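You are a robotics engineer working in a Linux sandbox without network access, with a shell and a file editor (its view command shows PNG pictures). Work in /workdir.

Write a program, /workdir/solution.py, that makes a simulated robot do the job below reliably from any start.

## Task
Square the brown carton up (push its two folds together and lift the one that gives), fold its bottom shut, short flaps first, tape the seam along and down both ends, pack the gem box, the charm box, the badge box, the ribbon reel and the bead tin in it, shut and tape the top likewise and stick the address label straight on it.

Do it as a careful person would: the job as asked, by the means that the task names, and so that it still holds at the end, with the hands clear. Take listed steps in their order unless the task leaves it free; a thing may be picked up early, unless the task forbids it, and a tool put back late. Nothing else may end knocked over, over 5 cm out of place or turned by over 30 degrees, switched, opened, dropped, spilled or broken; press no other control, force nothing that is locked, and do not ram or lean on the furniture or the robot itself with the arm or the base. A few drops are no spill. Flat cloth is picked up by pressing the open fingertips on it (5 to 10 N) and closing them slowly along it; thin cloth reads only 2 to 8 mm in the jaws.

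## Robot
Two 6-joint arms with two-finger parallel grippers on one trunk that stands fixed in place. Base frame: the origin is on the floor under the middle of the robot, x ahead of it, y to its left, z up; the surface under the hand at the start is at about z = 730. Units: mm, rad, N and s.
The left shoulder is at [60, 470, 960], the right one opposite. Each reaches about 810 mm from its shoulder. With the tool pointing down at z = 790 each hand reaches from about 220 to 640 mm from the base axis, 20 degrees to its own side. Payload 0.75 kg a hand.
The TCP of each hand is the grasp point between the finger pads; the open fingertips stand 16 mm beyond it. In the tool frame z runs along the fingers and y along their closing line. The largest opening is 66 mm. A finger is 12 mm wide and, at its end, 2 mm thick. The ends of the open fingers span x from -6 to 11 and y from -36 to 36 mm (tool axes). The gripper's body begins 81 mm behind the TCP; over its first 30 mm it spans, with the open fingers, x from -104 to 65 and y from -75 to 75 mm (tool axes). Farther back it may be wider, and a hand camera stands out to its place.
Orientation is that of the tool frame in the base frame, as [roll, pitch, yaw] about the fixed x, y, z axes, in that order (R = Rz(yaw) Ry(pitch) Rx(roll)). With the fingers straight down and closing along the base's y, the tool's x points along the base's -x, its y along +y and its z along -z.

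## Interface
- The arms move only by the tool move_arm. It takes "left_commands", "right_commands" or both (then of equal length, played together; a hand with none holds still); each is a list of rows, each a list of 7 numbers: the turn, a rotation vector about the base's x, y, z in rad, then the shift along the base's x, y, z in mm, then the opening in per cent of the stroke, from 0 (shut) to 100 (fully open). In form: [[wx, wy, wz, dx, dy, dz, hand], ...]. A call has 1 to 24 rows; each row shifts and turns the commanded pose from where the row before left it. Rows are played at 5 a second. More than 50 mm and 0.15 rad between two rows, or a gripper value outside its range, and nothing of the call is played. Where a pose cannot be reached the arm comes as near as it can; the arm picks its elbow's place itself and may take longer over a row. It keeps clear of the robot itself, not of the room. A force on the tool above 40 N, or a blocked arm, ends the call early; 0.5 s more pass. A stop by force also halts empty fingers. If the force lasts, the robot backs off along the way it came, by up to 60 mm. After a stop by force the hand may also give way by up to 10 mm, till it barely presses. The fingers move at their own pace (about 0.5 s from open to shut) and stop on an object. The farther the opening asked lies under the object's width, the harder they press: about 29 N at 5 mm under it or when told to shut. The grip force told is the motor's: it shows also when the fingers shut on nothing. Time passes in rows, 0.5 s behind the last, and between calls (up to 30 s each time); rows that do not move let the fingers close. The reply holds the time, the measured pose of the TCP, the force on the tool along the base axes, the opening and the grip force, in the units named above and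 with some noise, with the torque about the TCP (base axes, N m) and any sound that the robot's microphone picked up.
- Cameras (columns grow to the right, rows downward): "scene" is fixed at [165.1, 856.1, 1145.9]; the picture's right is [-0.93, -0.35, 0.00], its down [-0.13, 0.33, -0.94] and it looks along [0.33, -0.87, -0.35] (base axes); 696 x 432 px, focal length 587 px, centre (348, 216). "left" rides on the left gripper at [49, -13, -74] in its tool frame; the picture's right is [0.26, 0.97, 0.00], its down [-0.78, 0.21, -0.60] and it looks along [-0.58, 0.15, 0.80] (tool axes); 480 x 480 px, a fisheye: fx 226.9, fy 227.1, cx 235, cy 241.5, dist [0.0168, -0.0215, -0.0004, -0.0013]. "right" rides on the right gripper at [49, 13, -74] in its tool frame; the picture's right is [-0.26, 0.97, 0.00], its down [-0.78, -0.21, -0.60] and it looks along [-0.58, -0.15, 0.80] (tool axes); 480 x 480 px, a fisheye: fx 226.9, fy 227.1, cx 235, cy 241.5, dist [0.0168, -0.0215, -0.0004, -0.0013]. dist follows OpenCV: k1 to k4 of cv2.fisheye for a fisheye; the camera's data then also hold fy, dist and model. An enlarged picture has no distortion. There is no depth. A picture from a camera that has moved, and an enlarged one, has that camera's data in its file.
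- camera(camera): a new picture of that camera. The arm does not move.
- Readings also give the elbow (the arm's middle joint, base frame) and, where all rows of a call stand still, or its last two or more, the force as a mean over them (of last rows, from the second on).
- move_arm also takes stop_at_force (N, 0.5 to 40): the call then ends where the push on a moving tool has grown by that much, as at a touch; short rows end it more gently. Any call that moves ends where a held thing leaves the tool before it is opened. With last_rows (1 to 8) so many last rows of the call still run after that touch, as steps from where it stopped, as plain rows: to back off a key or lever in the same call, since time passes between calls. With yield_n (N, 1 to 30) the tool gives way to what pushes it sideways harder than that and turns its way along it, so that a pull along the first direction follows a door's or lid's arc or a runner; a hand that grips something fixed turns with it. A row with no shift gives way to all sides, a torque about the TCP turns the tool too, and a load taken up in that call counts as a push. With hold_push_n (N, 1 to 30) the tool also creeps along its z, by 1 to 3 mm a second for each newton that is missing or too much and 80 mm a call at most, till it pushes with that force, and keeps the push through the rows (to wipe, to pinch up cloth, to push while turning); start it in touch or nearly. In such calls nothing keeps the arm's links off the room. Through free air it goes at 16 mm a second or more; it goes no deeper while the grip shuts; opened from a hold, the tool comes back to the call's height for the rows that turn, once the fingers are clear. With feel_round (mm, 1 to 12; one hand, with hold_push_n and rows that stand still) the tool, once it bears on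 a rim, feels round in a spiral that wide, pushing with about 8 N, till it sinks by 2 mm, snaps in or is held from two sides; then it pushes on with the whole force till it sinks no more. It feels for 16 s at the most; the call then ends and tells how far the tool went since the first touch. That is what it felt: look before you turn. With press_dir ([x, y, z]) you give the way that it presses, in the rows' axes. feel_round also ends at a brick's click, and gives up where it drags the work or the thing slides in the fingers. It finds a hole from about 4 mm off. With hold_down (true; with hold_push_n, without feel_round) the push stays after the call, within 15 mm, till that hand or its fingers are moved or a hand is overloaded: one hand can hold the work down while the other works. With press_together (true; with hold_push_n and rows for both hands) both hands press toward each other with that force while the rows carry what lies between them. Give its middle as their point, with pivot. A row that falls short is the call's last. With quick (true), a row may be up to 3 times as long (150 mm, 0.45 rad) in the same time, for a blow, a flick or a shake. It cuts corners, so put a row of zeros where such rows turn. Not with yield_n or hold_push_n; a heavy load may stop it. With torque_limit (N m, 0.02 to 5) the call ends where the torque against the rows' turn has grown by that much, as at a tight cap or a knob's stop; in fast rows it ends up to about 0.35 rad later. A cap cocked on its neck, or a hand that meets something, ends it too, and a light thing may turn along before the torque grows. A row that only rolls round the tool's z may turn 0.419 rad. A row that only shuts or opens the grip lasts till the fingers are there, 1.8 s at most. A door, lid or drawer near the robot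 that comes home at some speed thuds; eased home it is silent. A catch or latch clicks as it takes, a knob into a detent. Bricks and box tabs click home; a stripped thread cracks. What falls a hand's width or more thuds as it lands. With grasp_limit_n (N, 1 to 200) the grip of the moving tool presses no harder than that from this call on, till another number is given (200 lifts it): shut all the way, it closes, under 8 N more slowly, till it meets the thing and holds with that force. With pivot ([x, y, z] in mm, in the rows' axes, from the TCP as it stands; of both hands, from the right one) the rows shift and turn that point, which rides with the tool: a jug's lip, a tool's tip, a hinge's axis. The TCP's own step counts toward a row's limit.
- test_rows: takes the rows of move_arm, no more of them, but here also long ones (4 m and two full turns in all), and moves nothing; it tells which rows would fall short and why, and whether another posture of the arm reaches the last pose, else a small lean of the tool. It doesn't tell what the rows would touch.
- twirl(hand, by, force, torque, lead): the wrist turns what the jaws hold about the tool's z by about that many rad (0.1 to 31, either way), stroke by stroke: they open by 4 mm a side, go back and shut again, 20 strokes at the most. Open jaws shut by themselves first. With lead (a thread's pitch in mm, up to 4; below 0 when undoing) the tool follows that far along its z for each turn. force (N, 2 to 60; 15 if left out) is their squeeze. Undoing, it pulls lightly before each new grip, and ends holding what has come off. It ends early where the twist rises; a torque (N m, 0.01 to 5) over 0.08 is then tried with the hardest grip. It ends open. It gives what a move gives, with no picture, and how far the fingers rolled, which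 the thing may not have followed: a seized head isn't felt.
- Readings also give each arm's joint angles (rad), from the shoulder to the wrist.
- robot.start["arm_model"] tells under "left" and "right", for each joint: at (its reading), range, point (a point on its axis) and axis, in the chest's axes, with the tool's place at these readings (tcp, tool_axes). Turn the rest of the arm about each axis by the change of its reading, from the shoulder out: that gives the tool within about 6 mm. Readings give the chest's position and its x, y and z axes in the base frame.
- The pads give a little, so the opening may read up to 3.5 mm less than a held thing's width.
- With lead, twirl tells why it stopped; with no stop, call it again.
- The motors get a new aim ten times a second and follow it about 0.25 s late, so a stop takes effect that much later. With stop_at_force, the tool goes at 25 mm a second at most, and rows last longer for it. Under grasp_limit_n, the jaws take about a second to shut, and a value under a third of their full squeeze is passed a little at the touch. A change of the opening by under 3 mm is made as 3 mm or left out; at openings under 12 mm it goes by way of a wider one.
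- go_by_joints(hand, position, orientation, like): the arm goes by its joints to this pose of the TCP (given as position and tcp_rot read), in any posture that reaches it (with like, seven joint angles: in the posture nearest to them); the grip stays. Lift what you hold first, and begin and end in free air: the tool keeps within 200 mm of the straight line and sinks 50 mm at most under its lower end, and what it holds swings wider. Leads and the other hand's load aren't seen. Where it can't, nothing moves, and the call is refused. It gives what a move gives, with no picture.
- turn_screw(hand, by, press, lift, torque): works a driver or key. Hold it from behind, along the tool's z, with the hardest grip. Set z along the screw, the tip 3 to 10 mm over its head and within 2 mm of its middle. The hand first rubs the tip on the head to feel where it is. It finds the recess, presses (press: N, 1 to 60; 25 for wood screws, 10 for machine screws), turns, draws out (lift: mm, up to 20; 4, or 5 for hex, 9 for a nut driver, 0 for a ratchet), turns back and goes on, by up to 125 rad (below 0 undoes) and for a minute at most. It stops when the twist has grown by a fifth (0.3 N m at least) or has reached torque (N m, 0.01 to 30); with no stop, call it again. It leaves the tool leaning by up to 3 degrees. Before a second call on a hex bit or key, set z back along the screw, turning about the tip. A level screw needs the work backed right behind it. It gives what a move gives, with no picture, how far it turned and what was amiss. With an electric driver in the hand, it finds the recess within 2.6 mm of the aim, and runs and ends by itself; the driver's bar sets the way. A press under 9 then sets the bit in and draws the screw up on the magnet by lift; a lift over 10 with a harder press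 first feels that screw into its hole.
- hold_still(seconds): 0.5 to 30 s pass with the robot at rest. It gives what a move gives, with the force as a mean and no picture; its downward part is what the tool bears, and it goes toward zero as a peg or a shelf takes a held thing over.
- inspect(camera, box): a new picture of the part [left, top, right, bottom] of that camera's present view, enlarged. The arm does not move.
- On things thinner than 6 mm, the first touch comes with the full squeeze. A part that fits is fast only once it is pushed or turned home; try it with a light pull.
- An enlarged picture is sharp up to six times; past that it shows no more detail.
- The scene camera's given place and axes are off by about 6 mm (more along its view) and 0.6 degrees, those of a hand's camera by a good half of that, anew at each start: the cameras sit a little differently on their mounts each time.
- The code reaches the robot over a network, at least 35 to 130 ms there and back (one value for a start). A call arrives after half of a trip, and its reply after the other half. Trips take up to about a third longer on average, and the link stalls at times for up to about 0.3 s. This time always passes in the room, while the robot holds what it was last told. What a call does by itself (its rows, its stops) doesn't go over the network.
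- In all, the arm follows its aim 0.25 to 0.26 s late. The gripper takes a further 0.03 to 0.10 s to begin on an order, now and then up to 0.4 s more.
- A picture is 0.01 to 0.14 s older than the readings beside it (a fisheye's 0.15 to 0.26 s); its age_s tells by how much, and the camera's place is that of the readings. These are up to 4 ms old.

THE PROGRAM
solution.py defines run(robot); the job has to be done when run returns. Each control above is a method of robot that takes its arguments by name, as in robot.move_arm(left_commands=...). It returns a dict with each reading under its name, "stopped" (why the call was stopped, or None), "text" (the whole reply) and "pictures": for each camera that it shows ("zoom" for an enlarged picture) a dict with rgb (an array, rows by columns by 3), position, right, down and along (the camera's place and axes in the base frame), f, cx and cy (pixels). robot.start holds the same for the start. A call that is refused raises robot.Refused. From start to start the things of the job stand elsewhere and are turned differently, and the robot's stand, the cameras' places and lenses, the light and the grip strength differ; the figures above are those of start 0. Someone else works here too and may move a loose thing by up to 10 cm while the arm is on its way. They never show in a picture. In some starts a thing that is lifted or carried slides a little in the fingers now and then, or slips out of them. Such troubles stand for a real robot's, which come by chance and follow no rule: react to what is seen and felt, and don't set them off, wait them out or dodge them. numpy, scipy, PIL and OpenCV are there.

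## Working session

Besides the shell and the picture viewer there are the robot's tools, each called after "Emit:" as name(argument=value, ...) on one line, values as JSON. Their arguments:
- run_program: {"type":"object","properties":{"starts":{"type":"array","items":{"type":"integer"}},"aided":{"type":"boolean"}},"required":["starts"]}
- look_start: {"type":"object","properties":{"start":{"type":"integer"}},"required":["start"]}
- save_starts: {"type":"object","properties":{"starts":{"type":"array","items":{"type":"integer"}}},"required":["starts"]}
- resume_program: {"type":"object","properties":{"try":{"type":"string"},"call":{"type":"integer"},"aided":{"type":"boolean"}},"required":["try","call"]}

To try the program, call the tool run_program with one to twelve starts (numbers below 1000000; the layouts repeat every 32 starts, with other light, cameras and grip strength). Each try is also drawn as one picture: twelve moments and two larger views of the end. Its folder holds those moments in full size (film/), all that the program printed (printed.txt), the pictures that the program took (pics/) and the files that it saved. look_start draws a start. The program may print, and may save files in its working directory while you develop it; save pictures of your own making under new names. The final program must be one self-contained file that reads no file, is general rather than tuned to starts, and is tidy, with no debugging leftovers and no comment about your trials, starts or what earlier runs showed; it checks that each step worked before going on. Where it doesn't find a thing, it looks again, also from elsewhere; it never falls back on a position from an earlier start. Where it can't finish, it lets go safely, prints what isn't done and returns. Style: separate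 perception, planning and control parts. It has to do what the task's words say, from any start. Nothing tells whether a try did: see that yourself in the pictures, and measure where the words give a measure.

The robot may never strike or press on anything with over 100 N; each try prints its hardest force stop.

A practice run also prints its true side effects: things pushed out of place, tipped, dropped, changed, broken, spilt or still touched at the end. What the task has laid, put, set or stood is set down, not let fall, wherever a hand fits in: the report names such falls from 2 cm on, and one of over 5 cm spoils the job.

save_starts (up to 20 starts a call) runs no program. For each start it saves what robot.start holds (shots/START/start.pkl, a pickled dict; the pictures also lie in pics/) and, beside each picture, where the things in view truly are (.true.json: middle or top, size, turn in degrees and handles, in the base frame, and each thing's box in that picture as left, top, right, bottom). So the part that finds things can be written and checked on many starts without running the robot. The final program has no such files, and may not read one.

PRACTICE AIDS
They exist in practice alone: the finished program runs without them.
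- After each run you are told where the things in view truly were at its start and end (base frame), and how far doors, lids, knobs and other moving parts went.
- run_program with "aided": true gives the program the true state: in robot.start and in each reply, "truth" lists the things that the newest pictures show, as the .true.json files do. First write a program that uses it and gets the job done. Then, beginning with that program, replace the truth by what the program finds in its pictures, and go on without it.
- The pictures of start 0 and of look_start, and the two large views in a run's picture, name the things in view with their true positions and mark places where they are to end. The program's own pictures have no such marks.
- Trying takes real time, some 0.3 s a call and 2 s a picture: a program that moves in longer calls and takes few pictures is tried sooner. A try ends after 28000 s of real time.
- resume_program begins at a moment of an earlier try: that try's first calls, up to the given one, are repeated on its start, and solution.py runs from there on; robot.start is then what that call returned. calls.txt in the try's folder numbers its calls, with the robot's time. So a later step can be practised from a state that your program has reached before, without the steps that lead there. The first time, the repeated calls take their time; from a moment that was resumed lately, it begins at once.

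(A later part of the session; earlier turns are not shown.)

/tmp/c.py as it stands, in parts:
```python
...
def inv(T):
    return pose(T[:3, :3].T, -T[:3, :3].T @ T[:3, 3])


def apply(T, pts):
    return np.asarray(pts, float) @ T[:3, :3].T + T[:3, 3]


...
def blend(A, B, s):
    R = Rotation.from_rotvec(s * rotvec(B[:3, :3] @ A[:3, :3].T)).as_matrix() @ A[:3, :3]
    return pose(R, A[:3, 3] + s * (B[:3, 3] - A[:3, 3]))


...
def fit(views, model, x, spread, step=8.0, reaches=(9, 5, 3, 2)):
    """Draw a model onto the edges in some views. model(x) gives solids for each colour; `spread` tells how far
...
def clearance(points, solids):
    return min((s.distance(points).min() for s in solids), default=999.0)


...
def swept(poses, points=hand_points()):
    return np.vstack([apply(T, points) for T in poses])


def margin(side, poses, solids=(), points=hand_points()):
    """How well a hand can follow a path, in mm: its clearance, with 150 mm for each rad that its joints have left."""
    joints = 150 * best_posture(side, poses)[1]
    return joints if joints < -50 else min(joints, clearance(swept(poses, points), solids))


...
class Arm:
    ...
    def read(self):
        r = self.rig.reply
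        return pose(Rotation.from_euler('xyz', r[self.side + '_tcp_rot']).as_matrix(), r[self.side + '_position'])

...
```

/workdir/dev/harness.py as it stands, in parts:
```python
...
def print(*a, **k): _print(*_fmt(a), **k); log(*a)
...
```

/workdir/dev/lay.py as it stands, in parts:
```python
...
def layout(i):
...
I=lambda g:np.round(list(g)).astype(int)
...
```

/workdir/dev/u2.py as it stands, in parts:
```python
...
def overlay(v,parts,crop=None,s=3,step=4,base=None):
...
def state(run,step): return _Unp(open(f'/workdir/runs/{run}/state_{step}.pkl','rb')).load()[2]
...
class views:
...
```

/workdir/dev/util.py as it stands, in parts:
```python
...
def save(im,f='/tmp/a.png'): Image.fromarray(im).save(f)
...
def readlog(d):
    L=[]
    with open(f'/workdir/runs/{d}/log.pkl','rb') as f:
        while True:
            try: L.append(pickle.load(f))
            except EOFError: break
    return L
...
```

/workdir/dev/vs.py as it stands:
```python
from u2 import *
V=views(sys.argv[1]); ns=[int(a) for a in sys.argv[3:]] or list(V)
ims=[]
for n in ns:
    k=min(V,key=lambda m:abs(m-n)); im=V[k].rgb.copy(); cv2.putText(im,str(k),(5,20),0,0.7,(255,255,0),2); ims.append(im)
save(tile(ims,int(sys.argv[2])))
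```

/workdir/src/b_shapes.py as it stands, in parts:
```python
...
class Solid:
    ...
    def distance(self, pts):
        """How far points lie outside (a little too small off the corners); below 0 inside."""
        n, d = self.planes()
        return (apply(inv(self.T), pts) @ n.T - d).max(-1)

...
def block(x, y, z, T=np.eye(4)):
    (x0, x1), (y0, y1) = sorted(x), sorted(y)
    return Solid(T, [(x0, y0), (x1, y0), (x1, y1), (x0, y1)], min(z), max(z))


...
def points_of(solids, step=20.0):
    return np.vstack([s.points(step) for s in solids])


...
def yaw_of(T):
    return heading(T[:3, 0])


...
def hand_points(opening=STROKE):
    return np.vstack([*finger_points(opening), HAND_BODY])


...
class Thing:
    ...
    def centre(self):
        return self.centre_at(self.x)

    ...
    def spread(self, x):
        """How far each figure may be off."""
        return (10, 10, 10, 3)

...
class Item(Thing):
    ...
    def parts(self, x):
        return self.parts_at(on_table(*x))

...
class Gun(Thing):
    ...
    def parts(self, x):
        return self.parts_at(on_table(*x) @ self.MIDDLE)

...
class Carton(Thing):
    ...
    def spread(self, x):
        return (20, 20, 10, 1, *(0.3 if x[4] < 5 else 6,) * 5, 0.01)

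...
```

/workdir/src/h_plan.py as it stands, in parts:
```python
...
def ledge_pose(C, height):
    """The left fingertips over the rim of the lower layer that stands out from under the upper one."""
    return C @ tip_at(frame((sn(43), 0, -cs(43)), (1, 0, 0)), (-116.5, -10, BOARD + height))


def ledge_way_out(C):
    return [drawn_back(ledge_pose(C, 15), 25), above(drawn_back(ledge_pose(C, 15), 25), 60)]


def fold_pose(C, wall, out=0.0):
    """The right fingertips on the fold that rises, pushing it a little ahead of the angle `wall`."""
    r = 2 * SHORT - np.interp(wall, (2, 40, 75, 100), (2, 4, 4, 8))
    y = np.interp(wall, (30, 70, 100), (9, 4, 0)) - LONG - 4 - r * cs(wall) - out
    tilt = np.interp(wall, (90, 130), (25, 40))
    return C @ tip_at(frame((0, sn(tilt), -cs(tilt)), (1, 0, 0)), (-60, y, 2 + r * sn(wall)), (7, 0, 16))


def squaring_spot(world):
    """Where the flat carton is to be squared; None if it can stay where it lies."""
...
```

```bash
cd /workdir/src; grep -n "play" *.py | cut -c1-220; sed -n '/    def in_hand/,/    def [a-z_]*(self.*\n/p' m_crew.py | head -24; sed -n '/^def lowering(/,/^def picking/p' h_plan.py; sed -n '/    def find(/,/    def find_carton/p' m_crew.py
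```

```text
b_shapes.py:124:    hub, size, span, play = vec(0, 0, 0), 100, 40, 2
b_shapes.py:156:    shares, play, taken = (0.55, 0.55), 4, False
e_see.py:189:    found = [fit([view], model, vec(0, 0, z, turn, 0, 0), (8, 1.5, 8, 10, thing.play, thing.play), 3, (16, 10, 5, 3))
k_ctl.py:96:    def _play(self, orders):
k_ctl.py:151:        self._play(orders)
k_ctl.py:167:            self._play(orders)
k_ctl.py:177:        self._play({s: [self.arm[s].sent] * 3 for s in openings})
k_ctl.py:212:                self._play({side: orders + leg(before)})
k_ctl.py:216:        self._play({side: orders})
    def in_hand(self, side, thing, held):
        """See how a thing sits in a hand."""
        if self.arm[side].width < 10:
            raise Stuck('the %s has slipped out' % thing.name)
        held = seen_in_hand(thing, super().look(side), held)
        if held is None:
            raise Stuck('the %s sits askew in the fingers' % thing.name)
        return held

    def put_back(self, side):
        arm = self.arm[side]
        place = arm.taken_at
        self.fly(side, above(place, 120), place)
        self.move(**{side: above(place, 2)}, step=15)
        self.fingers(**{side: STROKE})
        self.let_go(side)
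        self.move(**{side: [drawn_back(above(place, 2), 20), above(drawn_back(place, 20), 80)]}, step=15)

    def back_off(self, sides):
        """Take some hands off the work, with what they hold put back."""
        self.world.carton.sure = False
        with contextlib.suppress(Stuck):
            self.move(**{side: self.arm[side].at for side in sides}, step=10)
        for side in sides:
def lowering(carton, item, held, packed):
    """The best such way for an item as it sits in the hand."""
    walls, hand = shaft(carton.K, carton.wall, carton.bends), hand_points(item.width + 8)
    body = apply(held, points_of(item.own_solids()))

    def room_in(option):
        way = lowering_path(carton.K, item, held, *option, 0)
        yield clearance(apply(way[-1], hand), walls)
        yield min(clearance(apply(way[-1], body), walls) + 3, clearance(apply(way[-1], hand), packed) + 6)
        yield clearance(swept(way[2:-1], hand), walls)

    lifts = [(2, 0), (7, 0.8), (12, 1.6), (16, 2.4)]
    chosen = choose(by_cost(around(0, 8, 4, 2), around(0, 10, 5), around(0, 4, 4), lifts), room_in, 6)[0]
    ways = [lowering_path(carton.K, item, held, *chosen, nod) for nod in (0, 12, 24)]
    return choose(ways, lambda way: [margin('left', way, ROBOT_BODY)], 20)[0]


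def packing_margins(world, K, taken=None, putting=True):
    """How well an item can be taken, and the next ones put in, where the carton has its middle at K."""
    yield K[0, 3] - world.edge - 55
    body = block((-114, 114), (-79, 79), (-ON_BOTTOM, ON_FLAPS), K)
    yield clearance(body.points(), world.solids(world.carton))
    for item in [item for item in world.items if item in world.loose][:2 * putting]:
        way = lowering_path(K, item, inv(item_grip(item, 25)), 0, 0, 0, 10, 12)
        yield margin('left', way, ROBOT_BODY)
    if taken and body.distance(taken.centre) < 150:
        yield picking(taken, world.solids(taken, world.carton) + [body])[2] - 6


def picking(item, solids):
    def find(self, thing, *outlooks):
        """Look at a thing from some outlooks (hand, distance, rise, turn) till it is seen where it was expected."""
        for _ in range(4):
            thing.x[3], expected = self.world.table, thing.centre
            views = [self.look_at(side, expected, *outlook_) for side, *outlook_ in outlooks]
            if not sighted(thing, views, self.world):
                self.seek(thing)
            elif np.linalg.norm(thing.centre - expected) < 0.25 * thing.size:
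                thing.doubts, thing.sure = (), True
                return views
        raise Stuck('the %s cannot be made out' % thing.name)

    def find_carton(self):
```

```bash
cd /workdir/runs; cat 097_start92/printed.txt | cut -c1-200 | head -40; sed -n 14,60p 097_start92/log.txt | cut -c1-190
```

```text
== survey 85 (cpu 17) [349  54  10   2]
   table 729.4 E 243 gun [ 453.7 -277. ] label [ 493.7 -436.8    1.4] shares [8.5 8.8 9.3 9.5 9.9 9.9 9.9 9.9]
the carton cannot be made out; backing off
     at [170] square_carton:2013 find_carton:1846 find:1838
the carton cannot be made out; backing off
     at [211] square_carton:2013 find_carton:1846 find:1838
the carton cannot be made out; backing off
     at [252] square_carton:2013 find_carton:1846 find:1838
the carton cannot be made out; backing off
     at [293] square_carton:2013 find_carton:1846 find:1838
FAILED Stuck('the carton cannot be made out')
[167] NOT SEEN carton
[170] carton [479 160  -2 729   2   0   0   0   0   0] 0.65 err [-4.1 38.7 -0.9] 0.8 | BBF=-1 BTF=0 BW=88 FBF=0 FTF=0 LBF=1 LTF=-0 LW=92 RBF=2 RTF=0 RW=92
[170] the carton cannot be made out; backing off
[170]      at [170] square_carton:2013 find_carton:1846 find:1838
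[181] NOT SEEN carton
[184] carton [481 135  -2 730   2   0   0   0   0   0] 0.63 err [-2.3 14.1 -0.1] 0.7 | BBF=-1 BTF=0 BW=88 FBF=0 FTF=0 LBF=1 LTF=-0 LW=92 RBF=2 RTF=0 RW=92
[190] NOT SEEN carton
[193] carton [477 159  -2 729   2   0   0   0   0   0] 0.65 err [-5.6 37.6 -0.8] 0.8 | BBF=-1 BTF=0 BW=88 FBF=0 FTF=0 LBF=1 LTF=-0 LW=92 RBF=2 RTF=0 RW=92
[199] NOT SEEN carton
[202] carton [482 144  -2 729   2   0   0   0   0   0] 0.70 err [-1.3 22.6 -0.9] 0.9 | BBF=-1 BTF=0 BW=88 FBF=0 FTF=0 LBF=1 LTF=-0 LW=92 RBF=2 RTF=0 RW=92
[208] NOT SEEN carton
[211] carton [476 152  -2 729   2   0   0   0   0   0] 0.63 err [-7.4 31.  -0.9] 0.8 | BBF=-1 BTF=0 BW=88 FBF=0 FTF=0 LBF=1 LTF=-0 LW=92 RBF=2 RTF=0 RW=92
[211] the carton cannot be made out; backing off
[211]      at [211] square_carton:2013 find_carton:1846 find:1838
[222] NOT SEEN carton
[225] carton [484 147  -2 729   2   0   0   0   0   0] 0.65 err [ 0.8 26.  -0.9] 0.8 | BBF=-1 BTF=0 BW=88 FBF=0 FTF=0 LBF=1 LTF=-0 LW=92 RBF=2 RTF=0 RW=92
[231] NOT SEEN carton
[234] carton [476 151  -2 729   2   0   0   0   0   0] 0.63 err [-7.1 29.8 -0.8] 0.8 | BBF=-1 BTF=0 BW=88 FBF=0 FTF=0 LBF=1 LTF=-0 LW=92 RBF=2 RTF=0 RW=92
[240] NOT SEEN carton
[243] carton [482 151  -2 729   2   0   0   0   0   0] 0.64 err [-0.6 29.8 -0.9] 0.9 | BBF=-1 BTF=0 BW=88 FBF=0 FTF=0 LBF=1 LTF=-0 LW=92 RBF=2 RTF=0 RW=92
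[249] NOT SEEN carton
[252] carton [474 148  -2 729   2   0   0   0   0   0] 0.62 err [-8.8 26.5 -0.9] 1.0 | BBF=-1 BTF=0 BW=88 FBF=0 FTF=0 LBF=1 LTF=-0 LW=92 RBF=2 RTF=0 RW=92
[252] the carton cannot be made out; backing off
[252]      at [252] square_carton:2013 find_carton:1846 find:1838
[263] NOT SEEN carton
[266] carton [484 150  -2 729   2   0   0   0   0   0] 0.62 err [ 1.3 29.3 -0.9] 0.9 | BBF=-1 BTF=0 BW=88 FBF=0 FTF=0 LBF=1 LTF=-0 LW=92 RBF=2 RTF=0 RW=92
[272] NOT SEEN carton
[275] carton [473 152  -2 729   2   0   0   0   0   0] 0.60 err [-10.   30.5  -0.9] 1.0 | BBF=-1 BTF=0 BW=88 FBF=0 FTF=0 LBF=1 LTF=-0 LW=92 RBF=2 RTF=0 RW=92
[281] NOT SEEN carton
[284] carton [484 150  -2 729   2   0   0   0   0   0] 0.63 err [ 1.5 29.1 -0.9] 0.9 | BBF=-1 BTF=0 BW=88 FBF=0 FTF=0 LBF=1 LTF=-0 LW=92 RBF=2 RTF=0 RW=92
[290] NOT SEEN carton
[293] carton [473 152  -2 729   2   0   0   0   0   0] 0.62 err [-9.9 31.3 -0.9] 0.9 | BBF=-1 BTF=0 BW=88 FBF=0 FTF=0 LBF=1 LTF=-0 LW=92 RBF=2 RTF=0 RW=92
[293] the carton cannot be made out; backing off
[293]      at [293] square_carton:2013 find_carton:1846 find:1838
[298] FAILED Stuck('the carton cannot be made out')
[298] rss 219
```

```bash
cd /workdir/runs; sed -n 1,14p 097_start92/log.txt | cut -c1-190; cd ../src; sed -n '/^def drag_flat/,/^def square_carton/p' n_job.py; sed -n '/^class Carton/,/^class World/p' b_shapes.py; sed -n '/    def seek/,/    def find(/p;/    def find_carton/,/    def hold(/p' m_crew.py; sed -n '/^def sighted/,/^def seen_in_hand/p' e_see.py
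```

```text
[85] == survey 85 (cpu 17) [349  54  10   2]
[85]    table 729.4 E 243 gun [ 453.7 -277. ] label [ 493.7 -436.8    1.4] shares [8.5 8.8 9.3 9.5 9.9 9.9 9.9 9.9]
[91] carton [348  54   9 730   2   0   0   0   0   0] 0.94 err [ 1.2  3.6 -0.5] -0.1 | BBF=0 BTF=0 BW=178 FBF=0 FTF=0 LBF=0 LTF=0 LW=2 RBF=-0 RTF=-0 RW=2
[103] carton [482 124  -4 730   2   0   0   0   0   0] 0.86 err [124.3 -75.9   7.9] -13.1 | BBF=0 BTF=0 BW=178 FBF=0 FTF=0 LBF=-0 LTF=0 LW=2 RBF=-0 RTF=-0 RW=2
[111]       unsettled right [1. 0. 1.] [ 1.1 -5.6 -0.1 -2.5 -0.3  4.5]
[119]    ledge -0.83 5 -1.22 [-116.   -14.6    1.5]
[137] NOT SEEN carton
[140] NOT SEEN carton
[143] carton [473 132  -2 730   2   0   0   0   0   0] 0.50 err [-10.5  11.2  -0.1] 1.0 | BBF=-1 BTF=0 BW=88 FBF=0 FTF=0 LBF=1 LTF=-0 LW=92 RBF=2 RTF=0 RW=92
[149] NOT SEEN carton
[152] carton [482 160  -2 729   2   0   0   0   0   0] 0.67 err [-0.8 39.1 -0.9] 0.8 | BBF=-1 BTF=0 BW=88 FBF=0 FTF=0 LBF=1 LTF=-0 LW=92 RBF=2 RTF=0 RW=92
[158] NOT SEEN carton
[161] carton [478 134  -2 730   2   0   0   0   0   0] 0.61 err [-4.8 13.1 -0.1] 0.9 | BBF=-1 BTF=0 BW=88 FBF=0 FTF=0 LBF=1 LTF=-0 LW=92 RBF=2 RTF=0 RW=92
[167] NOT SEEN carton
def drag_flat(crew, spot):
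    """Slide the flat carton under the fingertips of both hands."""
    carton = crew.world.carton
    C = carton.T
    for side in SIDE:
        crew.fly(side, drag_pose(C, side, 60), drag_pose(C, side, 0), drag_pose(spot, side, 0))
    carton.expect(np.r_[spot[:2, 3], yaw_of(spot), carton.x[3:]])
    crew.move(**both(lambda s: drag_pose(C, s, 15)), grip=both(lambda s: 0))
    crew.move(**both(lambda s: drag_pose(C, s, -4)), step=6)
    crew.move(**both(lambda s: drag_pose(spot, s, -4)), step=12, turn=0.05)
    crew.move(**both(lambda s: drag_pose(spot, s, 60)))


def pin_ledge(crew, C):
    """Nudge the end of the upper layer with the left fingertips, and press them on the lower one; tells their pose."""
    level, up = crew.touch('left', ledge_pose(C @ shift(8, 0, 0), 4)) + 4 - 2 * BOARD, 3
    place = lambda inward, height: ledge_pose(C @ shift(inward, 0, 0), level + height)
    for inward in (5, 10, 15):
        crew.move([place(inward, 14), place(inward - 16, 14), place(inward - 16, up), place(inward - 12, up)], step=8)
        crew.settle('left')
        crew.move([place(inward - 1, up), place(inward, -1)], step=3)
        crew.move([place(inward, -1)] * 3, push={'left': along(C, 1, 0, -19)})
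        height = crew.height('left', place(inward, 0))
        log('   ledge', level, inward, height, apply(inv(C) @ crew.arm['left'].at, (1.5, 0, 16)))
        if -1.8 < height < 2:
            return place(inward, 0)
        up -= 2 * np.sign(height)
    raise Stuck('the lower layer was not felt')


def open_folds(crew):
    """Pin the lower layer, push the far fold toward the near one and lead it up and over till the creases give."""
    carton = crew.world.carton
    C, wall = carton.T, min(carton.wall, 58)
    crew.fly('right', above(fold_pose(C, wall, 32), 70), *(fold_pose(C, a) for a in (wall, 90, 132)))
    crew.fly('left', *ledge_way_out(C)[::-1], ledge_pose(C, 0))
    crew.move(ledge_way_out(C)[0], above(fold_pose(C, wall, 32), 20), grip={'left': 0, 'right': 40})
    crew.move(right=fold_pose(C, wall, 32), step=8)
    crew.settle('right')
    pin = pin_ledge(crew, C)
    carton.expect(*(np.r_[carton.x[:4], a, OPEN, 0] for a in (87, 70, 50, 25)))
    arc = lambda a, b, step: [fold_pose(C, w) for w in np.linspace(a, b, 2 + int(abs(b - a) / step))]
    crew.move(right=fold_pose(C, wall), step=4)
    crew.move(right=arc(wall, 134, 4))
    for _ in range(2):
        crew.move(right=arc(134, 58, 7) + arc(58, 134, 7), step=15)
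        crew.wait(5)
    crew.move(right=arc(134, 58, 7), step=15)
    crew.move(above(pin, 8), fold_pose(C, 58, 10))
    crew.move(ledge_way_out(C), [above(fold_pose(C, 58, 60), height) for height in (20, 60)])


def square_carton(crew):
class Carton(Thing):
    """Its further figures are the angle between its walls, the bends of the four flaps that are to be shut next, and
    the height of its middle when it stands. While it lies that height is 0, and its place is that of its front wall."""
    name, colour, size, span = 'carton', 'brown', 240, 68
    pinch = 18.0

    @property
    def wall(self):
        return self.x[4]

    @property
    def bends(self):
        return self.x[5:9]

    @property
    def rise(self):
        return round(self.x[9])

    @property
    def K(self):
        return self.middle(self.x)

    def middle(self, x):
        C = on_table(*x[:4])
        return C @ shift(0, 0, round(x[9])) if round(x[9]) else lying(C, x[4])

    def centre_at(self, x):
        return self.middle(x)[:3, 3]

    def variants(self):
        return [vec(0, 0, 0, 0, 2, *OPEN, 0) if self.x is None else self.x, *self.doubts]

    def spread(self, x):
        return (20, 20, 10, 1, *(0.3 if x[4] < 5 else 6,) * 5, 0.01)

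    def standing(self, K, rise, bends):
        """Its figures with its middle at K."""
        return vec(*K[:2, 3], yaw_of(K), K[2, 3] - rise, 90, *bends, rise)

    def bent(self, short, far, near):
        """Its figures with the upper flaps at other bends."""
        return np.r_[self.x[:5], short, short, near, far, self.x[9]]

    def parts(self, x):
        K, rise = self.middle(x), round(x[9])
        shade = [block((-106, 106), (-71, 71), (-rise, 1 - rise), K)] if rise else []
        return {'brown': carton_solids(K, x[4], x[5:9], SHUT if rise == ON_BOTTOM else OPEN) + shade}

    def solids(self):
        return [bounds(self.parts(self.x)['brown'], self.K)]


class World:
    def seek(self, thing):
        """Look for a thing all over the table, with the hands that are free."""
        views = []
        places = [(self.world.edge + x, y) for y in range(-540, 541, 180) for x in (110, 290)]
        for place in sorted([*places, thing.hint], key=lambda p: np.linalg.norm(np.subtract(p, thing.hint))):
            side = 'left' if place[1] >= 0 else 'right'
            if not self.arm[side].busy:
                views.append(self.look_at(side, vec(*place, TABLE), 330, 65))
                if sighted(thing, views[-4:], self.world):
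                    return
        raise Stuck('the %s is nowhere to be seen' % thing.name)

    def find(self, thing, *outlooks):
    def find_carton(self):
        """The carton, looked at anew unless nothing has happened to it since the last time."""
        carton = self.world.carton
        if not carton.sure:
            for arm in self.arm.values():
                arm.idle = not arm.busy
            self.find(carton, *((other(s) if self.arm[s].holds else s, *rest) for s, *rest in CARTON_OUTLOOKS))
        return carton

    def update(self, thing, *views):
        """Make sure that a thing is still about where it was; tells how far it has moved."""
        expected = thing.centre
        if not sighted(thing, views, self.world, False):
            raise Stuck('the %s is not where it was' % thing.name)
        return np.linalg.norm(thing.centre - expected)

    def hold(self, side, thing, held, taken_at, weight=0.0):
def sighted(thing, views, world, anywhere=True):
    """Find a thing in some views: where it was last seen, else anywhere or only near there. Tells whether it is there."""
    step, share = 2 + thing.size / 25, thing.shares[not anywhere]
    good = lambda m: m.share >= share and m.hits >= 15 + 5 * anywhere
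    found, variants = [], thing.variants()
    if thing.x is not None:
        near = best_views(views, thing.centre, 4)
        found = [fit(near, thing.parts, x, thing.spread(x), step) for x in variants]
    if not any(m.share > share + 0.15 for m in found):
        xs, ys = np.arange(world.edge - 20, world.edge + 520, 5), np.arange(-700, 700, 5.0)
        height = world.table + thing.centre_at(variants[0])[2] - variants[0][3]
        for point in blobs(views, thing.colour, height, thing.size, xs, ys, world.board) if anywhere else [thing.centre]:
            for x in variants:
                x = np.r_[x[:2] + (point - thing.centre_at(x))[:2], x[2], world.table if anywhere else x[3], x[4:]]
                found.append(locate(best_views(views, point, 4), thing.parts, x, thing.spread(x),
                                    thing.span, thing.turns, step, 4 + thing.size / 40))
    others = [t.centre[:2] for t in world.loose if t.x is not None and t is not thing and not t.in_hand]
    found = [m for m in found if all(np.linalg.norm(thing.centre_at(m.x)[:2] - c) > 0.3 * thing.size for c in others)]
    best = max(found, key=lambda m: (good(m), m.hits * m.share), default=None)
    if best and (good(best) or thing.x is None):
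        thing.hint = best.x[:2]
    if best and good(best):
        thing.x, thing.match = best.x, best
    return best is not None and good(best)


def seen_in_hand(thing, view, held):
```

```bash
cd /workdir/dev; cat > g5.py <<'E'
from u2 import *
run='097_start92'; V=views(run); c=V.c; w=c.world
print(sorted(k for k in V.L if 128<k<150) if hasattr(V,'L') else '')
ns=[n for n,name,kw,r in readlog(run) if name=='camera' and 128<n<150]; print(ns)
x=np.r_[483,121,-3,730,88,0,0,0,0,0]
ims=[]
for n in ns[:6]:
    v=V[n]; v.white=v.white if hasattr(v,'white') else None
    ims.append(overlay(v,w.carton.parts(x),s=1)); 
ims+= [overlay(V[n],w.carton.parts(x),s=1,base='brown') for n in ns[:3]]
save(tile(ims,3))
m=fit([V[n] for n in ns[:2]],w.carton.parts,x,w.carton.spread(x),2+240/25); print(m.x,m.share,m.hits)
E
python3 g5.py; sed -n '/^class Thing/,/^class Item/p' ../src/b_shapes.py; grep -n "CARTON_OUTLOOKS =" ../src/*.py
```

```text
[134, 137, 140, 143, 146, 149]
[134, 137, 140, 143, 146, 149]
[481.71 126.78  -2.18 730.04  90.99   1.07   0.29   0.45   5.25   0.  ] 0.8611111111111112 186
class Thing:
    """Something that is known by its outline. Its first four figures x are its place, its yaw and the table's height;
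    `parts` gives its solids by colour for any such figures. `doubts` are other figures that it may have by now."""
    x, doubts, sure, in_hand, hint = None, (), False, False, (450, 0)
    turns = np.arange(-45, 46, 7.5)
    hub, size, span, play = vec(0, 0, 0), 100, 40, 2
    shares = 0.45, 0.45  # how much of its outline must show where it is sought, and where it is only checked

    @property
    def T(self):
        return on_table(*self.x[:4])

    @property
    def centre(self):
        return self.centre_at(self.x)

    def centre_at(self, x):
        """The middle of its colour."""
        return apply(on_table(*x[:4]), self.hub)

    def variants(self):
        return [np.zeros(4) if self.x is None else self.x, *self.doubts]

    def spread(self, x):
        """How far each figure may be off."""
        return (10, 10, 10, 3)

    def put(self, T):
        self.x = np.r_[T[:2, 3], yaw_of(T), T[2, 3], self.x[4:]]

    def expect(self, x, *doubts):
        """Take it to have new figures, unless the next look shows the old ones or some others."""
        self.x, self.doubts, self.sure = x, [self.x, *doubts], False


class Item(Thing):
../src/m_crew.py:10:CARTON_OUTLOOKS = (('left', 340, 50, 20), ('right', 340, 50, -20))
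```

View /tmp/a.png

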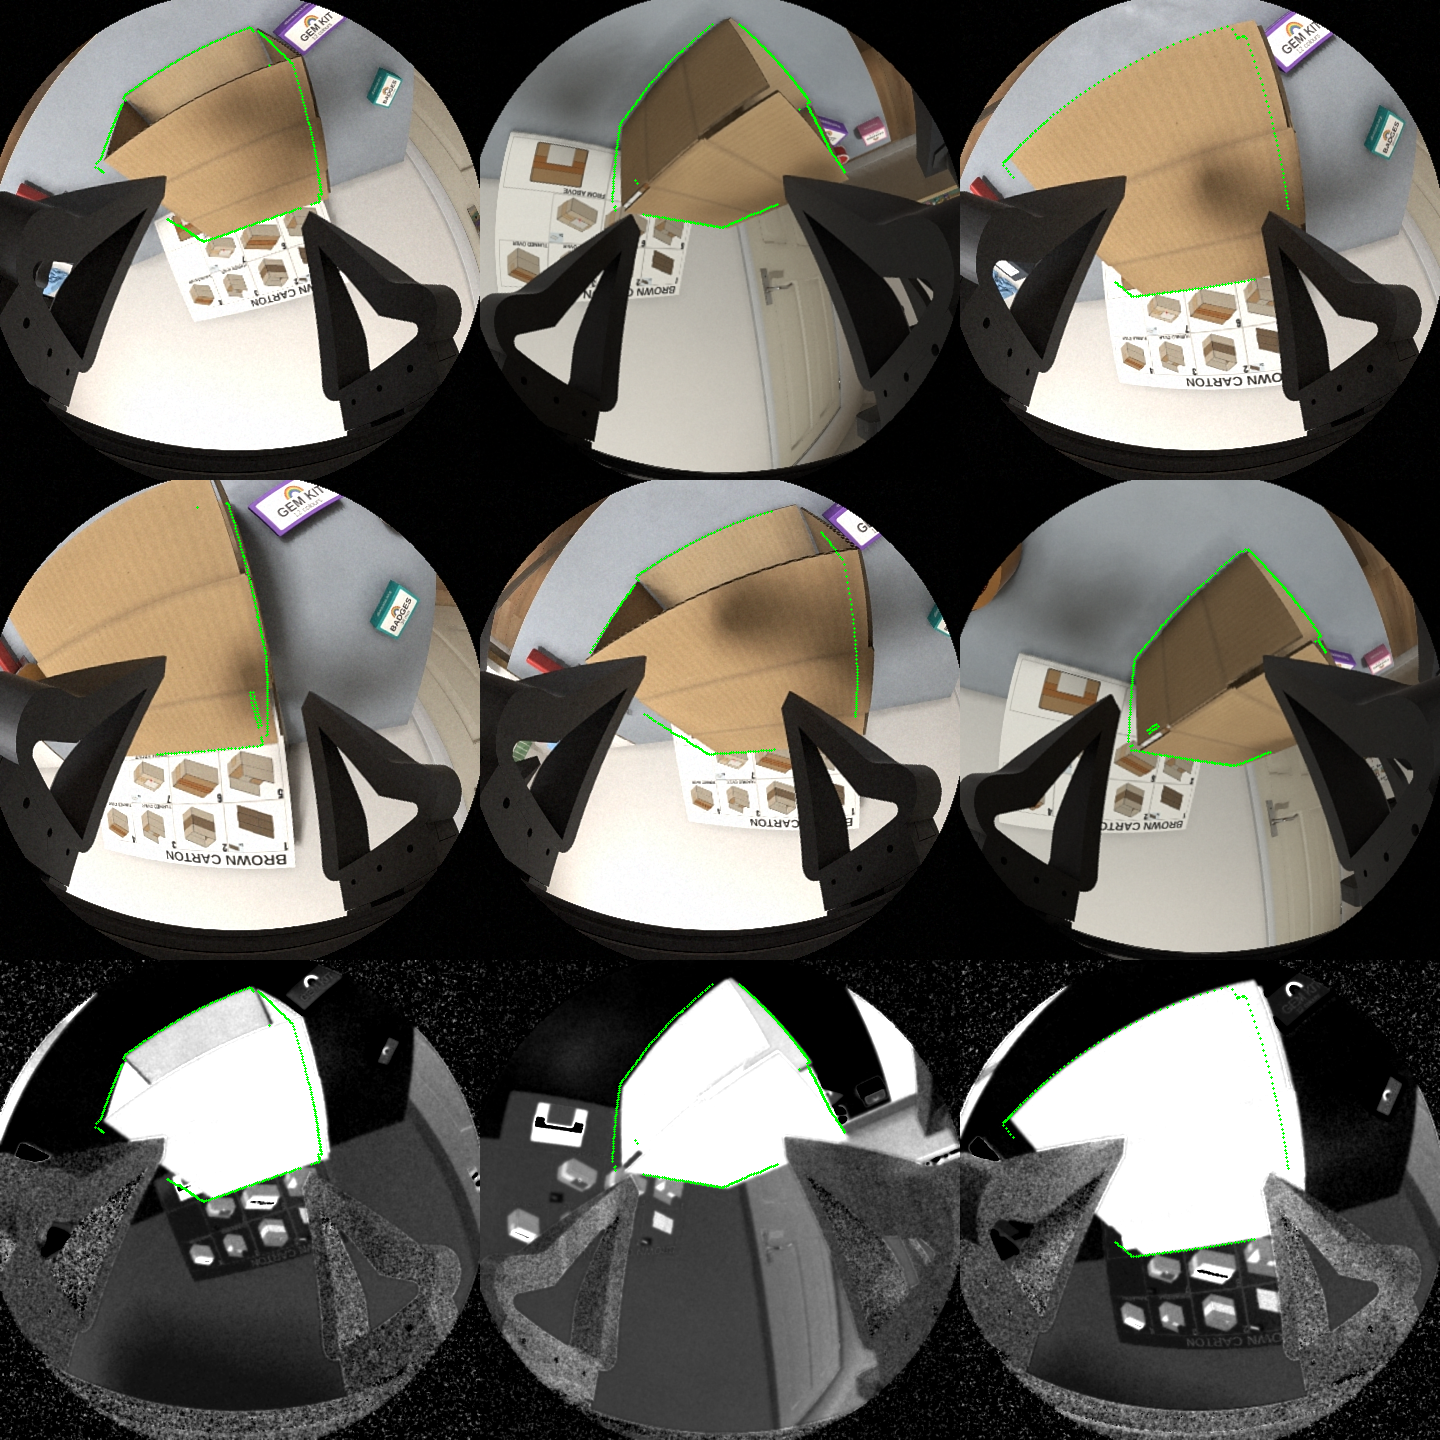

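```bash
cd /workdir/dev; cat > g6.py <<'E'
from u2 import *
run='097_start92'; c=state(run,'survey'); w=c.world
for t in w.loose: print(t.name,t.x.round(),t.centre.round())
L=readlog(run)
for n,name,kw,r in L:
    if n in (85,91,97,100,103,119,134): print(n,name,[(t['name'][:8],t['centre'][:2],t.get('yaw')) for t in r.get('truth',[])])
E
python3 g6.py | cut -c1-600; sed -n '/^def squaring_spot/,/^def on_flap/p' ../src/h_plan.py; sed -n '/^def lying/,/^class /p' ../src/b_shapes.py | head -12
```

```text
carton [349.  54.  10. 730.   2.   0.  -0.   0.   0.   0.] [361. -20. 735.]
tape gun [ 454. -277.    2.  729.] [ 489. -266.  782.]
gem box [383. 293. 118. 730.] [383. 293. 758.]
badge box [547. 432. 151. 729.] [547. 432. 754.]
ribbon reel [395. 444.   1. 731.] [395. 444. 759.]
bead tin [535. 141.  -0. 729.] [535. 141. 755.]
charm box [286. 405.  -0. 730.] [286. 405. 760.]
address label [ 494. -437.    1.  729.] [ 494. -437.  804.]
def squaring_spot(world):
    """Where the flat carton is to be squared; None if it can stay where it lies."""
    carton, solids = world.carton, world.solids(world.carton)
    body = apply(inv(carton.T), points_of(carton.solids()))

    def margins(C):
        yield apply(C, body)[:, 0].min() - world.edge + 10
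        yield clearance(swept([blend(carton.T, C, t) for t in (0.5, 0.75, 1)], body), solids) + 5
        yield margin('left', [ledge_pose(C, 0), *ledge_way_out(C)], solids, hand_points(0))
        yield margin('right', [fold_pose(C, 2, 30)] + [fold_pose(C, a) for a in (2, 45, 90, 132)], solids, hand_points(40)) + 5

    here = min(margins(carton.T)) if abs(carton.x[2]) < 18 else -np.inf
    options = by_cost(around(490, 60, 15), around(carton.x[1], 120, 15), around(0, 12, 6))
    best, least = choose([on_table(*o, carton.x[3]) for o in options], margins, 20)
    return None if here >= min(least - 10, 10) else best


# ---------------------------------------------------------------- planning: hand poses for the flaps and the tape
# K is the standing carton's middle, with x along the seam to the left and y toward the right arm.
def on_flap(half, hinge, bend, r):
def lying(C, wall):
    """The middle of the carton that lies with its front wall at C (x toward its top end)."""
    return C @ pose(np.column_stack([(0, -1, 0), UP, (-1, 0, 0)]), (0, -SHORT * cs(wall), BOARD + SHORT * sn(wall)))


class Thing:Traceback (most recent call last):
  File "/workdir/dev/g6.py", line 6, in <module>
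    if n in (85,91,97,100,103,119,134): print(n,name,[(t['name'][:8],t['centre'][:2],t.get('yaw')) for t in r.get('truth',[])])
                                                                     ~^^^^^^^^^^
KeyError: 'centre'
```

```bash
cd /workdir/dev; cat > g6.py <<'E'
from u2 import *
run='097_start92'; c=state(run,'survey'); w=c.world
L=readlog(run)
for n,name,kw,r in L:
    if n in (8,40,85,91,97,100,103,119,134): print(n,name,[(t['name'][:8],t.get('centre',[0,0])[:2],t.get('yaw')) for t in r.get('truth',[]) if 'centre' in t and t['name'][:4] in ('bead','brow','gem ')])
print(w.items[3].name,w.items[3].match.share,w.items[3].match.hits)
E
python3 g6.py | cut -c1-600; sed -n '/    def survey/,/    def seek/p' ../src/m_crew.py; python3 vs.py 097_start92 3 88 91 103
```

```text
8 move_arm [('brown ca', [347.0, 50.0], -81.0), ('gem box', [384.0, 289.0], 117.0), ('bead tin', [533.0, 136.0], 61.0)]
40 camera [('brown ca', [347.0, 50.0], -81.0), ('gem box', [384.0, 289.0], 117.0), ('bead tin', [533.0, 136.0], 61.0), ('brown ca', [296.0, -145.0], None), ('brown ca', [375.0, -133.0], None), ('brown ca', [287.0, -111.0], None), ('brown ca', [370.0, -98.0], None), ('brown ca', [454.0, -120.0], None), ('brown ca', [453.0, -85.0], None)]
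85 hold_still [('brown ca', [347.0, 50.0], -81.0), ('gem box', [384.0, 289.0], 117.0), ('bead tin', [533.0, 136.0], 61.0), ('brown ca', [296.0, -145.0], None), ('brown ca', [375.0, -133.0], None)]
91 camera [('brown ca', [347.0, 50.0], -81.0), ('gem box', [384.0, 289.0], 117.0), ('bead tin', [533.0, 136.0], 61.0), ('brown ca', [287.0, -111.0], None), ('brown ca', [262.0, 73.0], None), ('brown ca', [264.0, 37.0], None), ('brown ca', [370.0, -98.0], None), ('brown ca', [341.0, 85.0], None), ('brown ca', [453.0, -85.0], None), ('brown ca', [420.0, 97.0], None), ('brown ca', [429.0, 63.0], None)]
97 move_arm [('brown ca', [481.0, 120.0], -94.0), ('gem box', [384.0, 290.0], 118.0), ('bead tin', [631.0, 140.0], 10.0), ('brown ca', [470.0, -30.0], None), ('brown ca', [484.0, 155.0], None), ('brown ca', [563.0, 149.0], None), ('brown ca', [553.0, -36.0], None), ('brown ca', [386.0, -24.0], None), ('brown ca', [404.0, 161.0], None), ('brown ca', [565.0, 113.0], None), ('brown ca', [397.0, 126.0], None)]
100 camera [('gem box', [384.0, 290.0], 118.0), ('bead tin', [631.0, 140.0], 10.0), ('brown ca', [470.0, -30.0], None), ('brown ca', [553.0, -36.0], None), ('brown ca', [386.0, -24.0], None), ('brown ca', [565.0, 113.0], None), ('brown ca', [397.0, 126.0], None), ('brown ca', [484.0, 155.0], None), ('brown ca', [404.0, 161.0], None), ('brown ca', [563.0, 149.0], None)]
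103 camera [('gem box', [384.0, 290.0], 118.0), ('bead tin', [631.0, 140.0], 10.0), ('brown ca', [387.0, -59.0], None), ('brown ca', [386.0, -24.0], None), ('brown ca', [467.0, -65.0], None), ('brown ca', [470.0, -30.0], None), ('brown ca', [397.0, 126.0], None), ('brown ca', [404.0, 161.0], None), ('brown ca', [484.0, 155.0], None), ('brown ca', [553.0, -36.0], None)]
119 move_arm [('gem box', [384.0, 290.0], 118.0), ('bead tin', [631.0, 140.0], 7.0), ('brown ca', [399.0, 121.0], None), ('brown ca', [404.0, 156.0], None), ('brown ca', [395.0, -64.0], None), ('brown ca', [475.0, -68.0], None), ('brown ca', [484.0, 153.0], None), ('brown ca', [393.0, -29.0], None), ('brown ca', [477.0, -32.0], None), ('brown ca', [567.0, 114.0], None)]
134 camera [('gem box', [384.0, 311.0], 118.0), ('bead tin', [631.0, 141.0], 8.0), ('brown ca', [399.0, 131.0], None), ('brown ca', [398.0, 17.0], None), ('brown ca', [483.0, 127.0], None), ('brown ca', [478.0, 12.0], None), ('brown ca', [408.0, 239.0], None), ('brown ca', [567.0, 123.0], None), ('brown ca', [488.0, 236.0], None), ('brown ca', [399.0, 125.0], None), ('brown ca', [568.0, 232.0], None)]
bead tin 0.9875776397515528 318
    def survey(self):
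        """Look the table over, learn from that how the arms and cameras truly stand, and find everything."""
        self.wait(1.0)
        self.go('left', REST)
        views = []
        for side in ('right', 'left'):
            mirror = vec(1, SIDE[side], 1)
            for eye, target, roll in SURVEY:
                self.go(side, joints_for(side, aimed(side, eye * mirror, (*target, 750) * mirror, roll * SIDE[side]), REST))
                views.append(self.look(side))
            self.go(side, REST)
        found, marks, rays = calibrate(views)
        if rays < 500:
            raise Stuck('the cameras see too little to be calibrated')
        for side, arm in self.arm.items():
            arm.offsets, arm.camera = found[side]
            arm.white = table_white([v for v in views if v.side == side])
        for v in views:
            self.arm[v.side].place(v)
        world = self.world
        world.table, world.edge, world.board = TABLE, table_edge(views), board_solid(marks)
        missing = [thing for thing in world.loose if not sighted(thing, views, world)]
        for thing in missing:
            self.seek(thing)
        world.table = np.median([thing.x[3] for thing in world.loose])
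        for thing in world.loose:
            thing.x[3] = (thing.x[3] + world.table) / 2

    def seek(self, thing):
```

View /tmp/a.png

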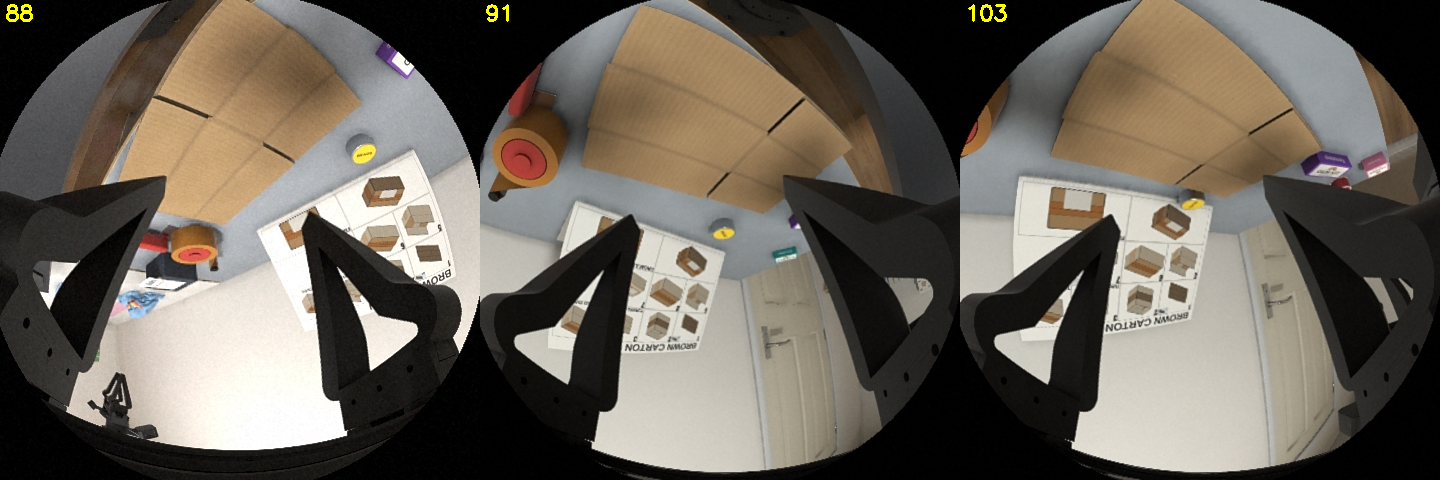

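```bash
cd /workdir/dev; cat > g7.py <<'E'
exec(open("lay.py").read())
def marg(w,C):
    carton, solids = w.carton, w.solids(w.carton,*w.items); allS=w.solids(w.carton)
    body = apply(inv(carton.T), points_of(carton.solids()))
    tall=block((body[:,0].min(),body[:,0].max()),(body[:,1].min(),body[:,1].max()),(-300,300))
    items=points_of([s for t in w.items for s in t.solids()])
    yield apply(C, body)[:, 0].min() - w.edge + 10
    yield clearance(swept([blend(carton.T, C, t) for t in (0.5, 0.75, 1)], body), solids) + 5
    yield min(tall.distance(apply(inv(blend(carton.T, C, t)),items)).min() for t in (.5,1))
    yield margin('left', [ledge_pose(C, 0), *ledge_way_out(C)], allS, hand_points(0))
    yield margin('right', [fold_pose(C, 2, 30)] + [fold_pose(C, a) for a in (2, 45, 90, 132)], allS, hand_points(40)) + 5
for i in map(int,sys.argv[1:]):
    w=layout(i)
    if not w: print(i,'incomplete'); continue
    C=squaring_spot(w); C=w.carton.T if C is None else C
    print(i,'E',w.edge,'g',w.gun.x[1],w.carton.x[:3].round(),'->',C[:2,3].round(),round(yaw_of(C)),I(marg(w,C)),[(t.name[:4],*t.x[:2].round()) for t in w.items if t.x[1]<230],flush=True)
E
nproc; (python3 g7.py $(seq 0 7) & python3 g7.py $(seq 8 15) & python3 g7.py $(seq 16 23) & python3 g7.py $(seq 24 31) & wait) 2>&1 | sort -n | cut -c1-200; sed -n '/^def drag_pose/,/^def squaring_spot/p' ../src/h_plan.py
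```

```text
2
0 E 248 g -331.0 [394.   4.  20.] -> [490.  19.] -12 [79  8 18 13 17] [('gem ', 522.0, 226.0), ('char', 405.0, 206.0)]
1 E 298 g -281.0 [460.  80.   0.] -> [505.  65.] -6 [69 19 15 21 20] []
2 E 298 g -281.0 [437.  45.   4.] -> [475.  60.] 0 [66 14  5 11 12] [('gem ', 398.0, 228.0)]
3 E 248.0 g -331.0 [384.  59.  -6.] -> [505.  74.] -12 [ 94  -5 -66  20  17] [('char', 564.0, 140.0)]
4 E 248.0 g -231.0 [427. 111.  -4.] -> [490. 111.] -12 [79  8 58 13 17] []
5 incomplete
6 E 248 g -281.0 [410.  80.   0.] -> [490.  80.] -12 [79  8  7 13 17] []
7 E 298 g -381.0 [415.  16. -14.] -> [505. -29.] -6 [69 25 72 21 19] [('gem ', 396.0, 229.0), ('char', 651.0, 185.0)]
8 incomplete
9 E 248 g -281.0 [352. 102.   5.] -> [490. 132.] -6 [104  16  44  14  17] []
10 E 248.0 g -181.0 [441. 167.  -1.] -> [490. 167.] -12 [79  8 13 13 13] []
11 E 298.0 g -331.0 [495.  28.  -3.] -> [495.  28.] -3 [73 34 36 20 16] [('gem ', 385.0, 216.0), ('ribb', 588.0, 197.0)]
12 E 248 g -231.0 [385. 105.   0.] -> [490. 120.] -12 [79  8 27 13 17] []
13 E 298 g -281.0 [446.  95.  -2.] -> [505.  65.] -6 [69 19 67 21 20] []
14 E 248 g -281.0 [410.  80.   0.] -> [505. 110.] -12 [ 94  -5 -64  19  17] [('ribb', 587.0, 164.0), ('char', 431.0, 222.0)]
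15 E 248.0 g -381.0 [410. -20.   0.] -> [490. -20.] -12 [79  8 18 13 17] [('gem ', 331.0, 149.0), ('bead', 437.0, 219.0)]
16 E 298 g -281.0 [438.  46.   7.] -> [520.  91.] -12 [59 24 18 19 17] []
17 E 298 g -331.0 [459.   4.   8.] -> [505.  19.] -6 [69 21  9 21 19] [('ribb', 470.0, 170.0)]
18 E 298 g -281.0 [421.  69.  13.] -> [505.  69.] -6 [69 23 50 21 19] []
19 E 248 g -231.0 [410. 130.   0.] -> [505. 145.] -12 [ 94  -5 -78  20  16] [('bead', 580.0, 166.0)]
20 E 348.0 g -181.0 [497. 153.   0.] -> [497. 153.] 0 [38 12 18 20 11] []
21 incomplete
22 incomplete
23 E 248 g -381.0 [410.  -8. -14.] -> [490.  22.] -6 [104  16   5  14  14] [('gem ', 379.0, 187.0), ('bead', 538.0, 213.0)]
24 E 248 g -231.0 [380. 114.  -1.] -> [490. 114.] -12 [79  8 23 13 17] []
25 E 298 g -331.0 [424.  10.   5.] -> [505.  25.] -6 [69 25 33 21 17] [('ribb', 453.0, 217.0), ('char', 316.0, 201.0)]
26 incomplete
27 E 248 g -331.0 [399.  41.   0.] -> [490.  41.] -12 [79  8 22 13 17] [('char', 499.0, 218.0)]
28 E 248 g -281.0 [347.  50.   9.] -> [505.  80.] -12 [ 94  -5 -78  20  11] [('bead', 533.0, 136.0)]
29 E 348 g -281.0 [464.  43.   6.] -> [520. 103.] 0 [61 35 26 32 17] []
30 E 248 g -281.0 [404.  58.  20.] -> [490.  58.] -12 [79  8 13 13 17] []
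31 E 298 g -231.0 [411. 148.   8.] -> [505. 118.] -6 [ 69  22 -39  21  19] [('badg', 573.0, 229.0)]
def drag_pose(C, side, height):
    """Shut fingertips over one half of the flat carton at C."""
    s = SIDE[side]
    spot = (0, 60, 7.5 + height) if s > 0 else (0, -170, 10.5 + height)
    return C @ tip_at(frame((0, -s * sn(30), -cs(30)), (-s, 0, 0)), spot, (-4, 0, 16))


def ledge_pose(C, height):
    """The left fingertips over the rim of the lower layer that stands out from under the upper one."""
    return C @ tip_at(frame((sn(43), 0, -cs(43)), (1, 0, 0)), (-116.5, -10, BOARD + height))


def ledge_way_out(C):
    return [drawn_back(ledge_pose(C, 15), 25), above(drawn_back(ledge_pose(C, 15), 25), 60)]


def fold_pose(C, wall, out=0.0):
    """The right fingertips on the fold that rises, pushing it a little ahead of the angle `wall`."""
    r = 2 * SHORT - np.interp(wall, (2, 40, 75, 100), (2, 4, 4, 8))
    y = np.interp(wall, (30, 70, 100), (9, 4, 0)) - LONG - 4 - r * cs(wall) - out
    tilt = np.interp(wall, (90, 130), (25, 40))
    return C @ tip_at(frame((0, sn(tilt), -cs(tilt)), (1, 0, 0)), (-60, y, 2 + r * sn(wall)), (7, 0, 16))


def squaring_spot(world):
```

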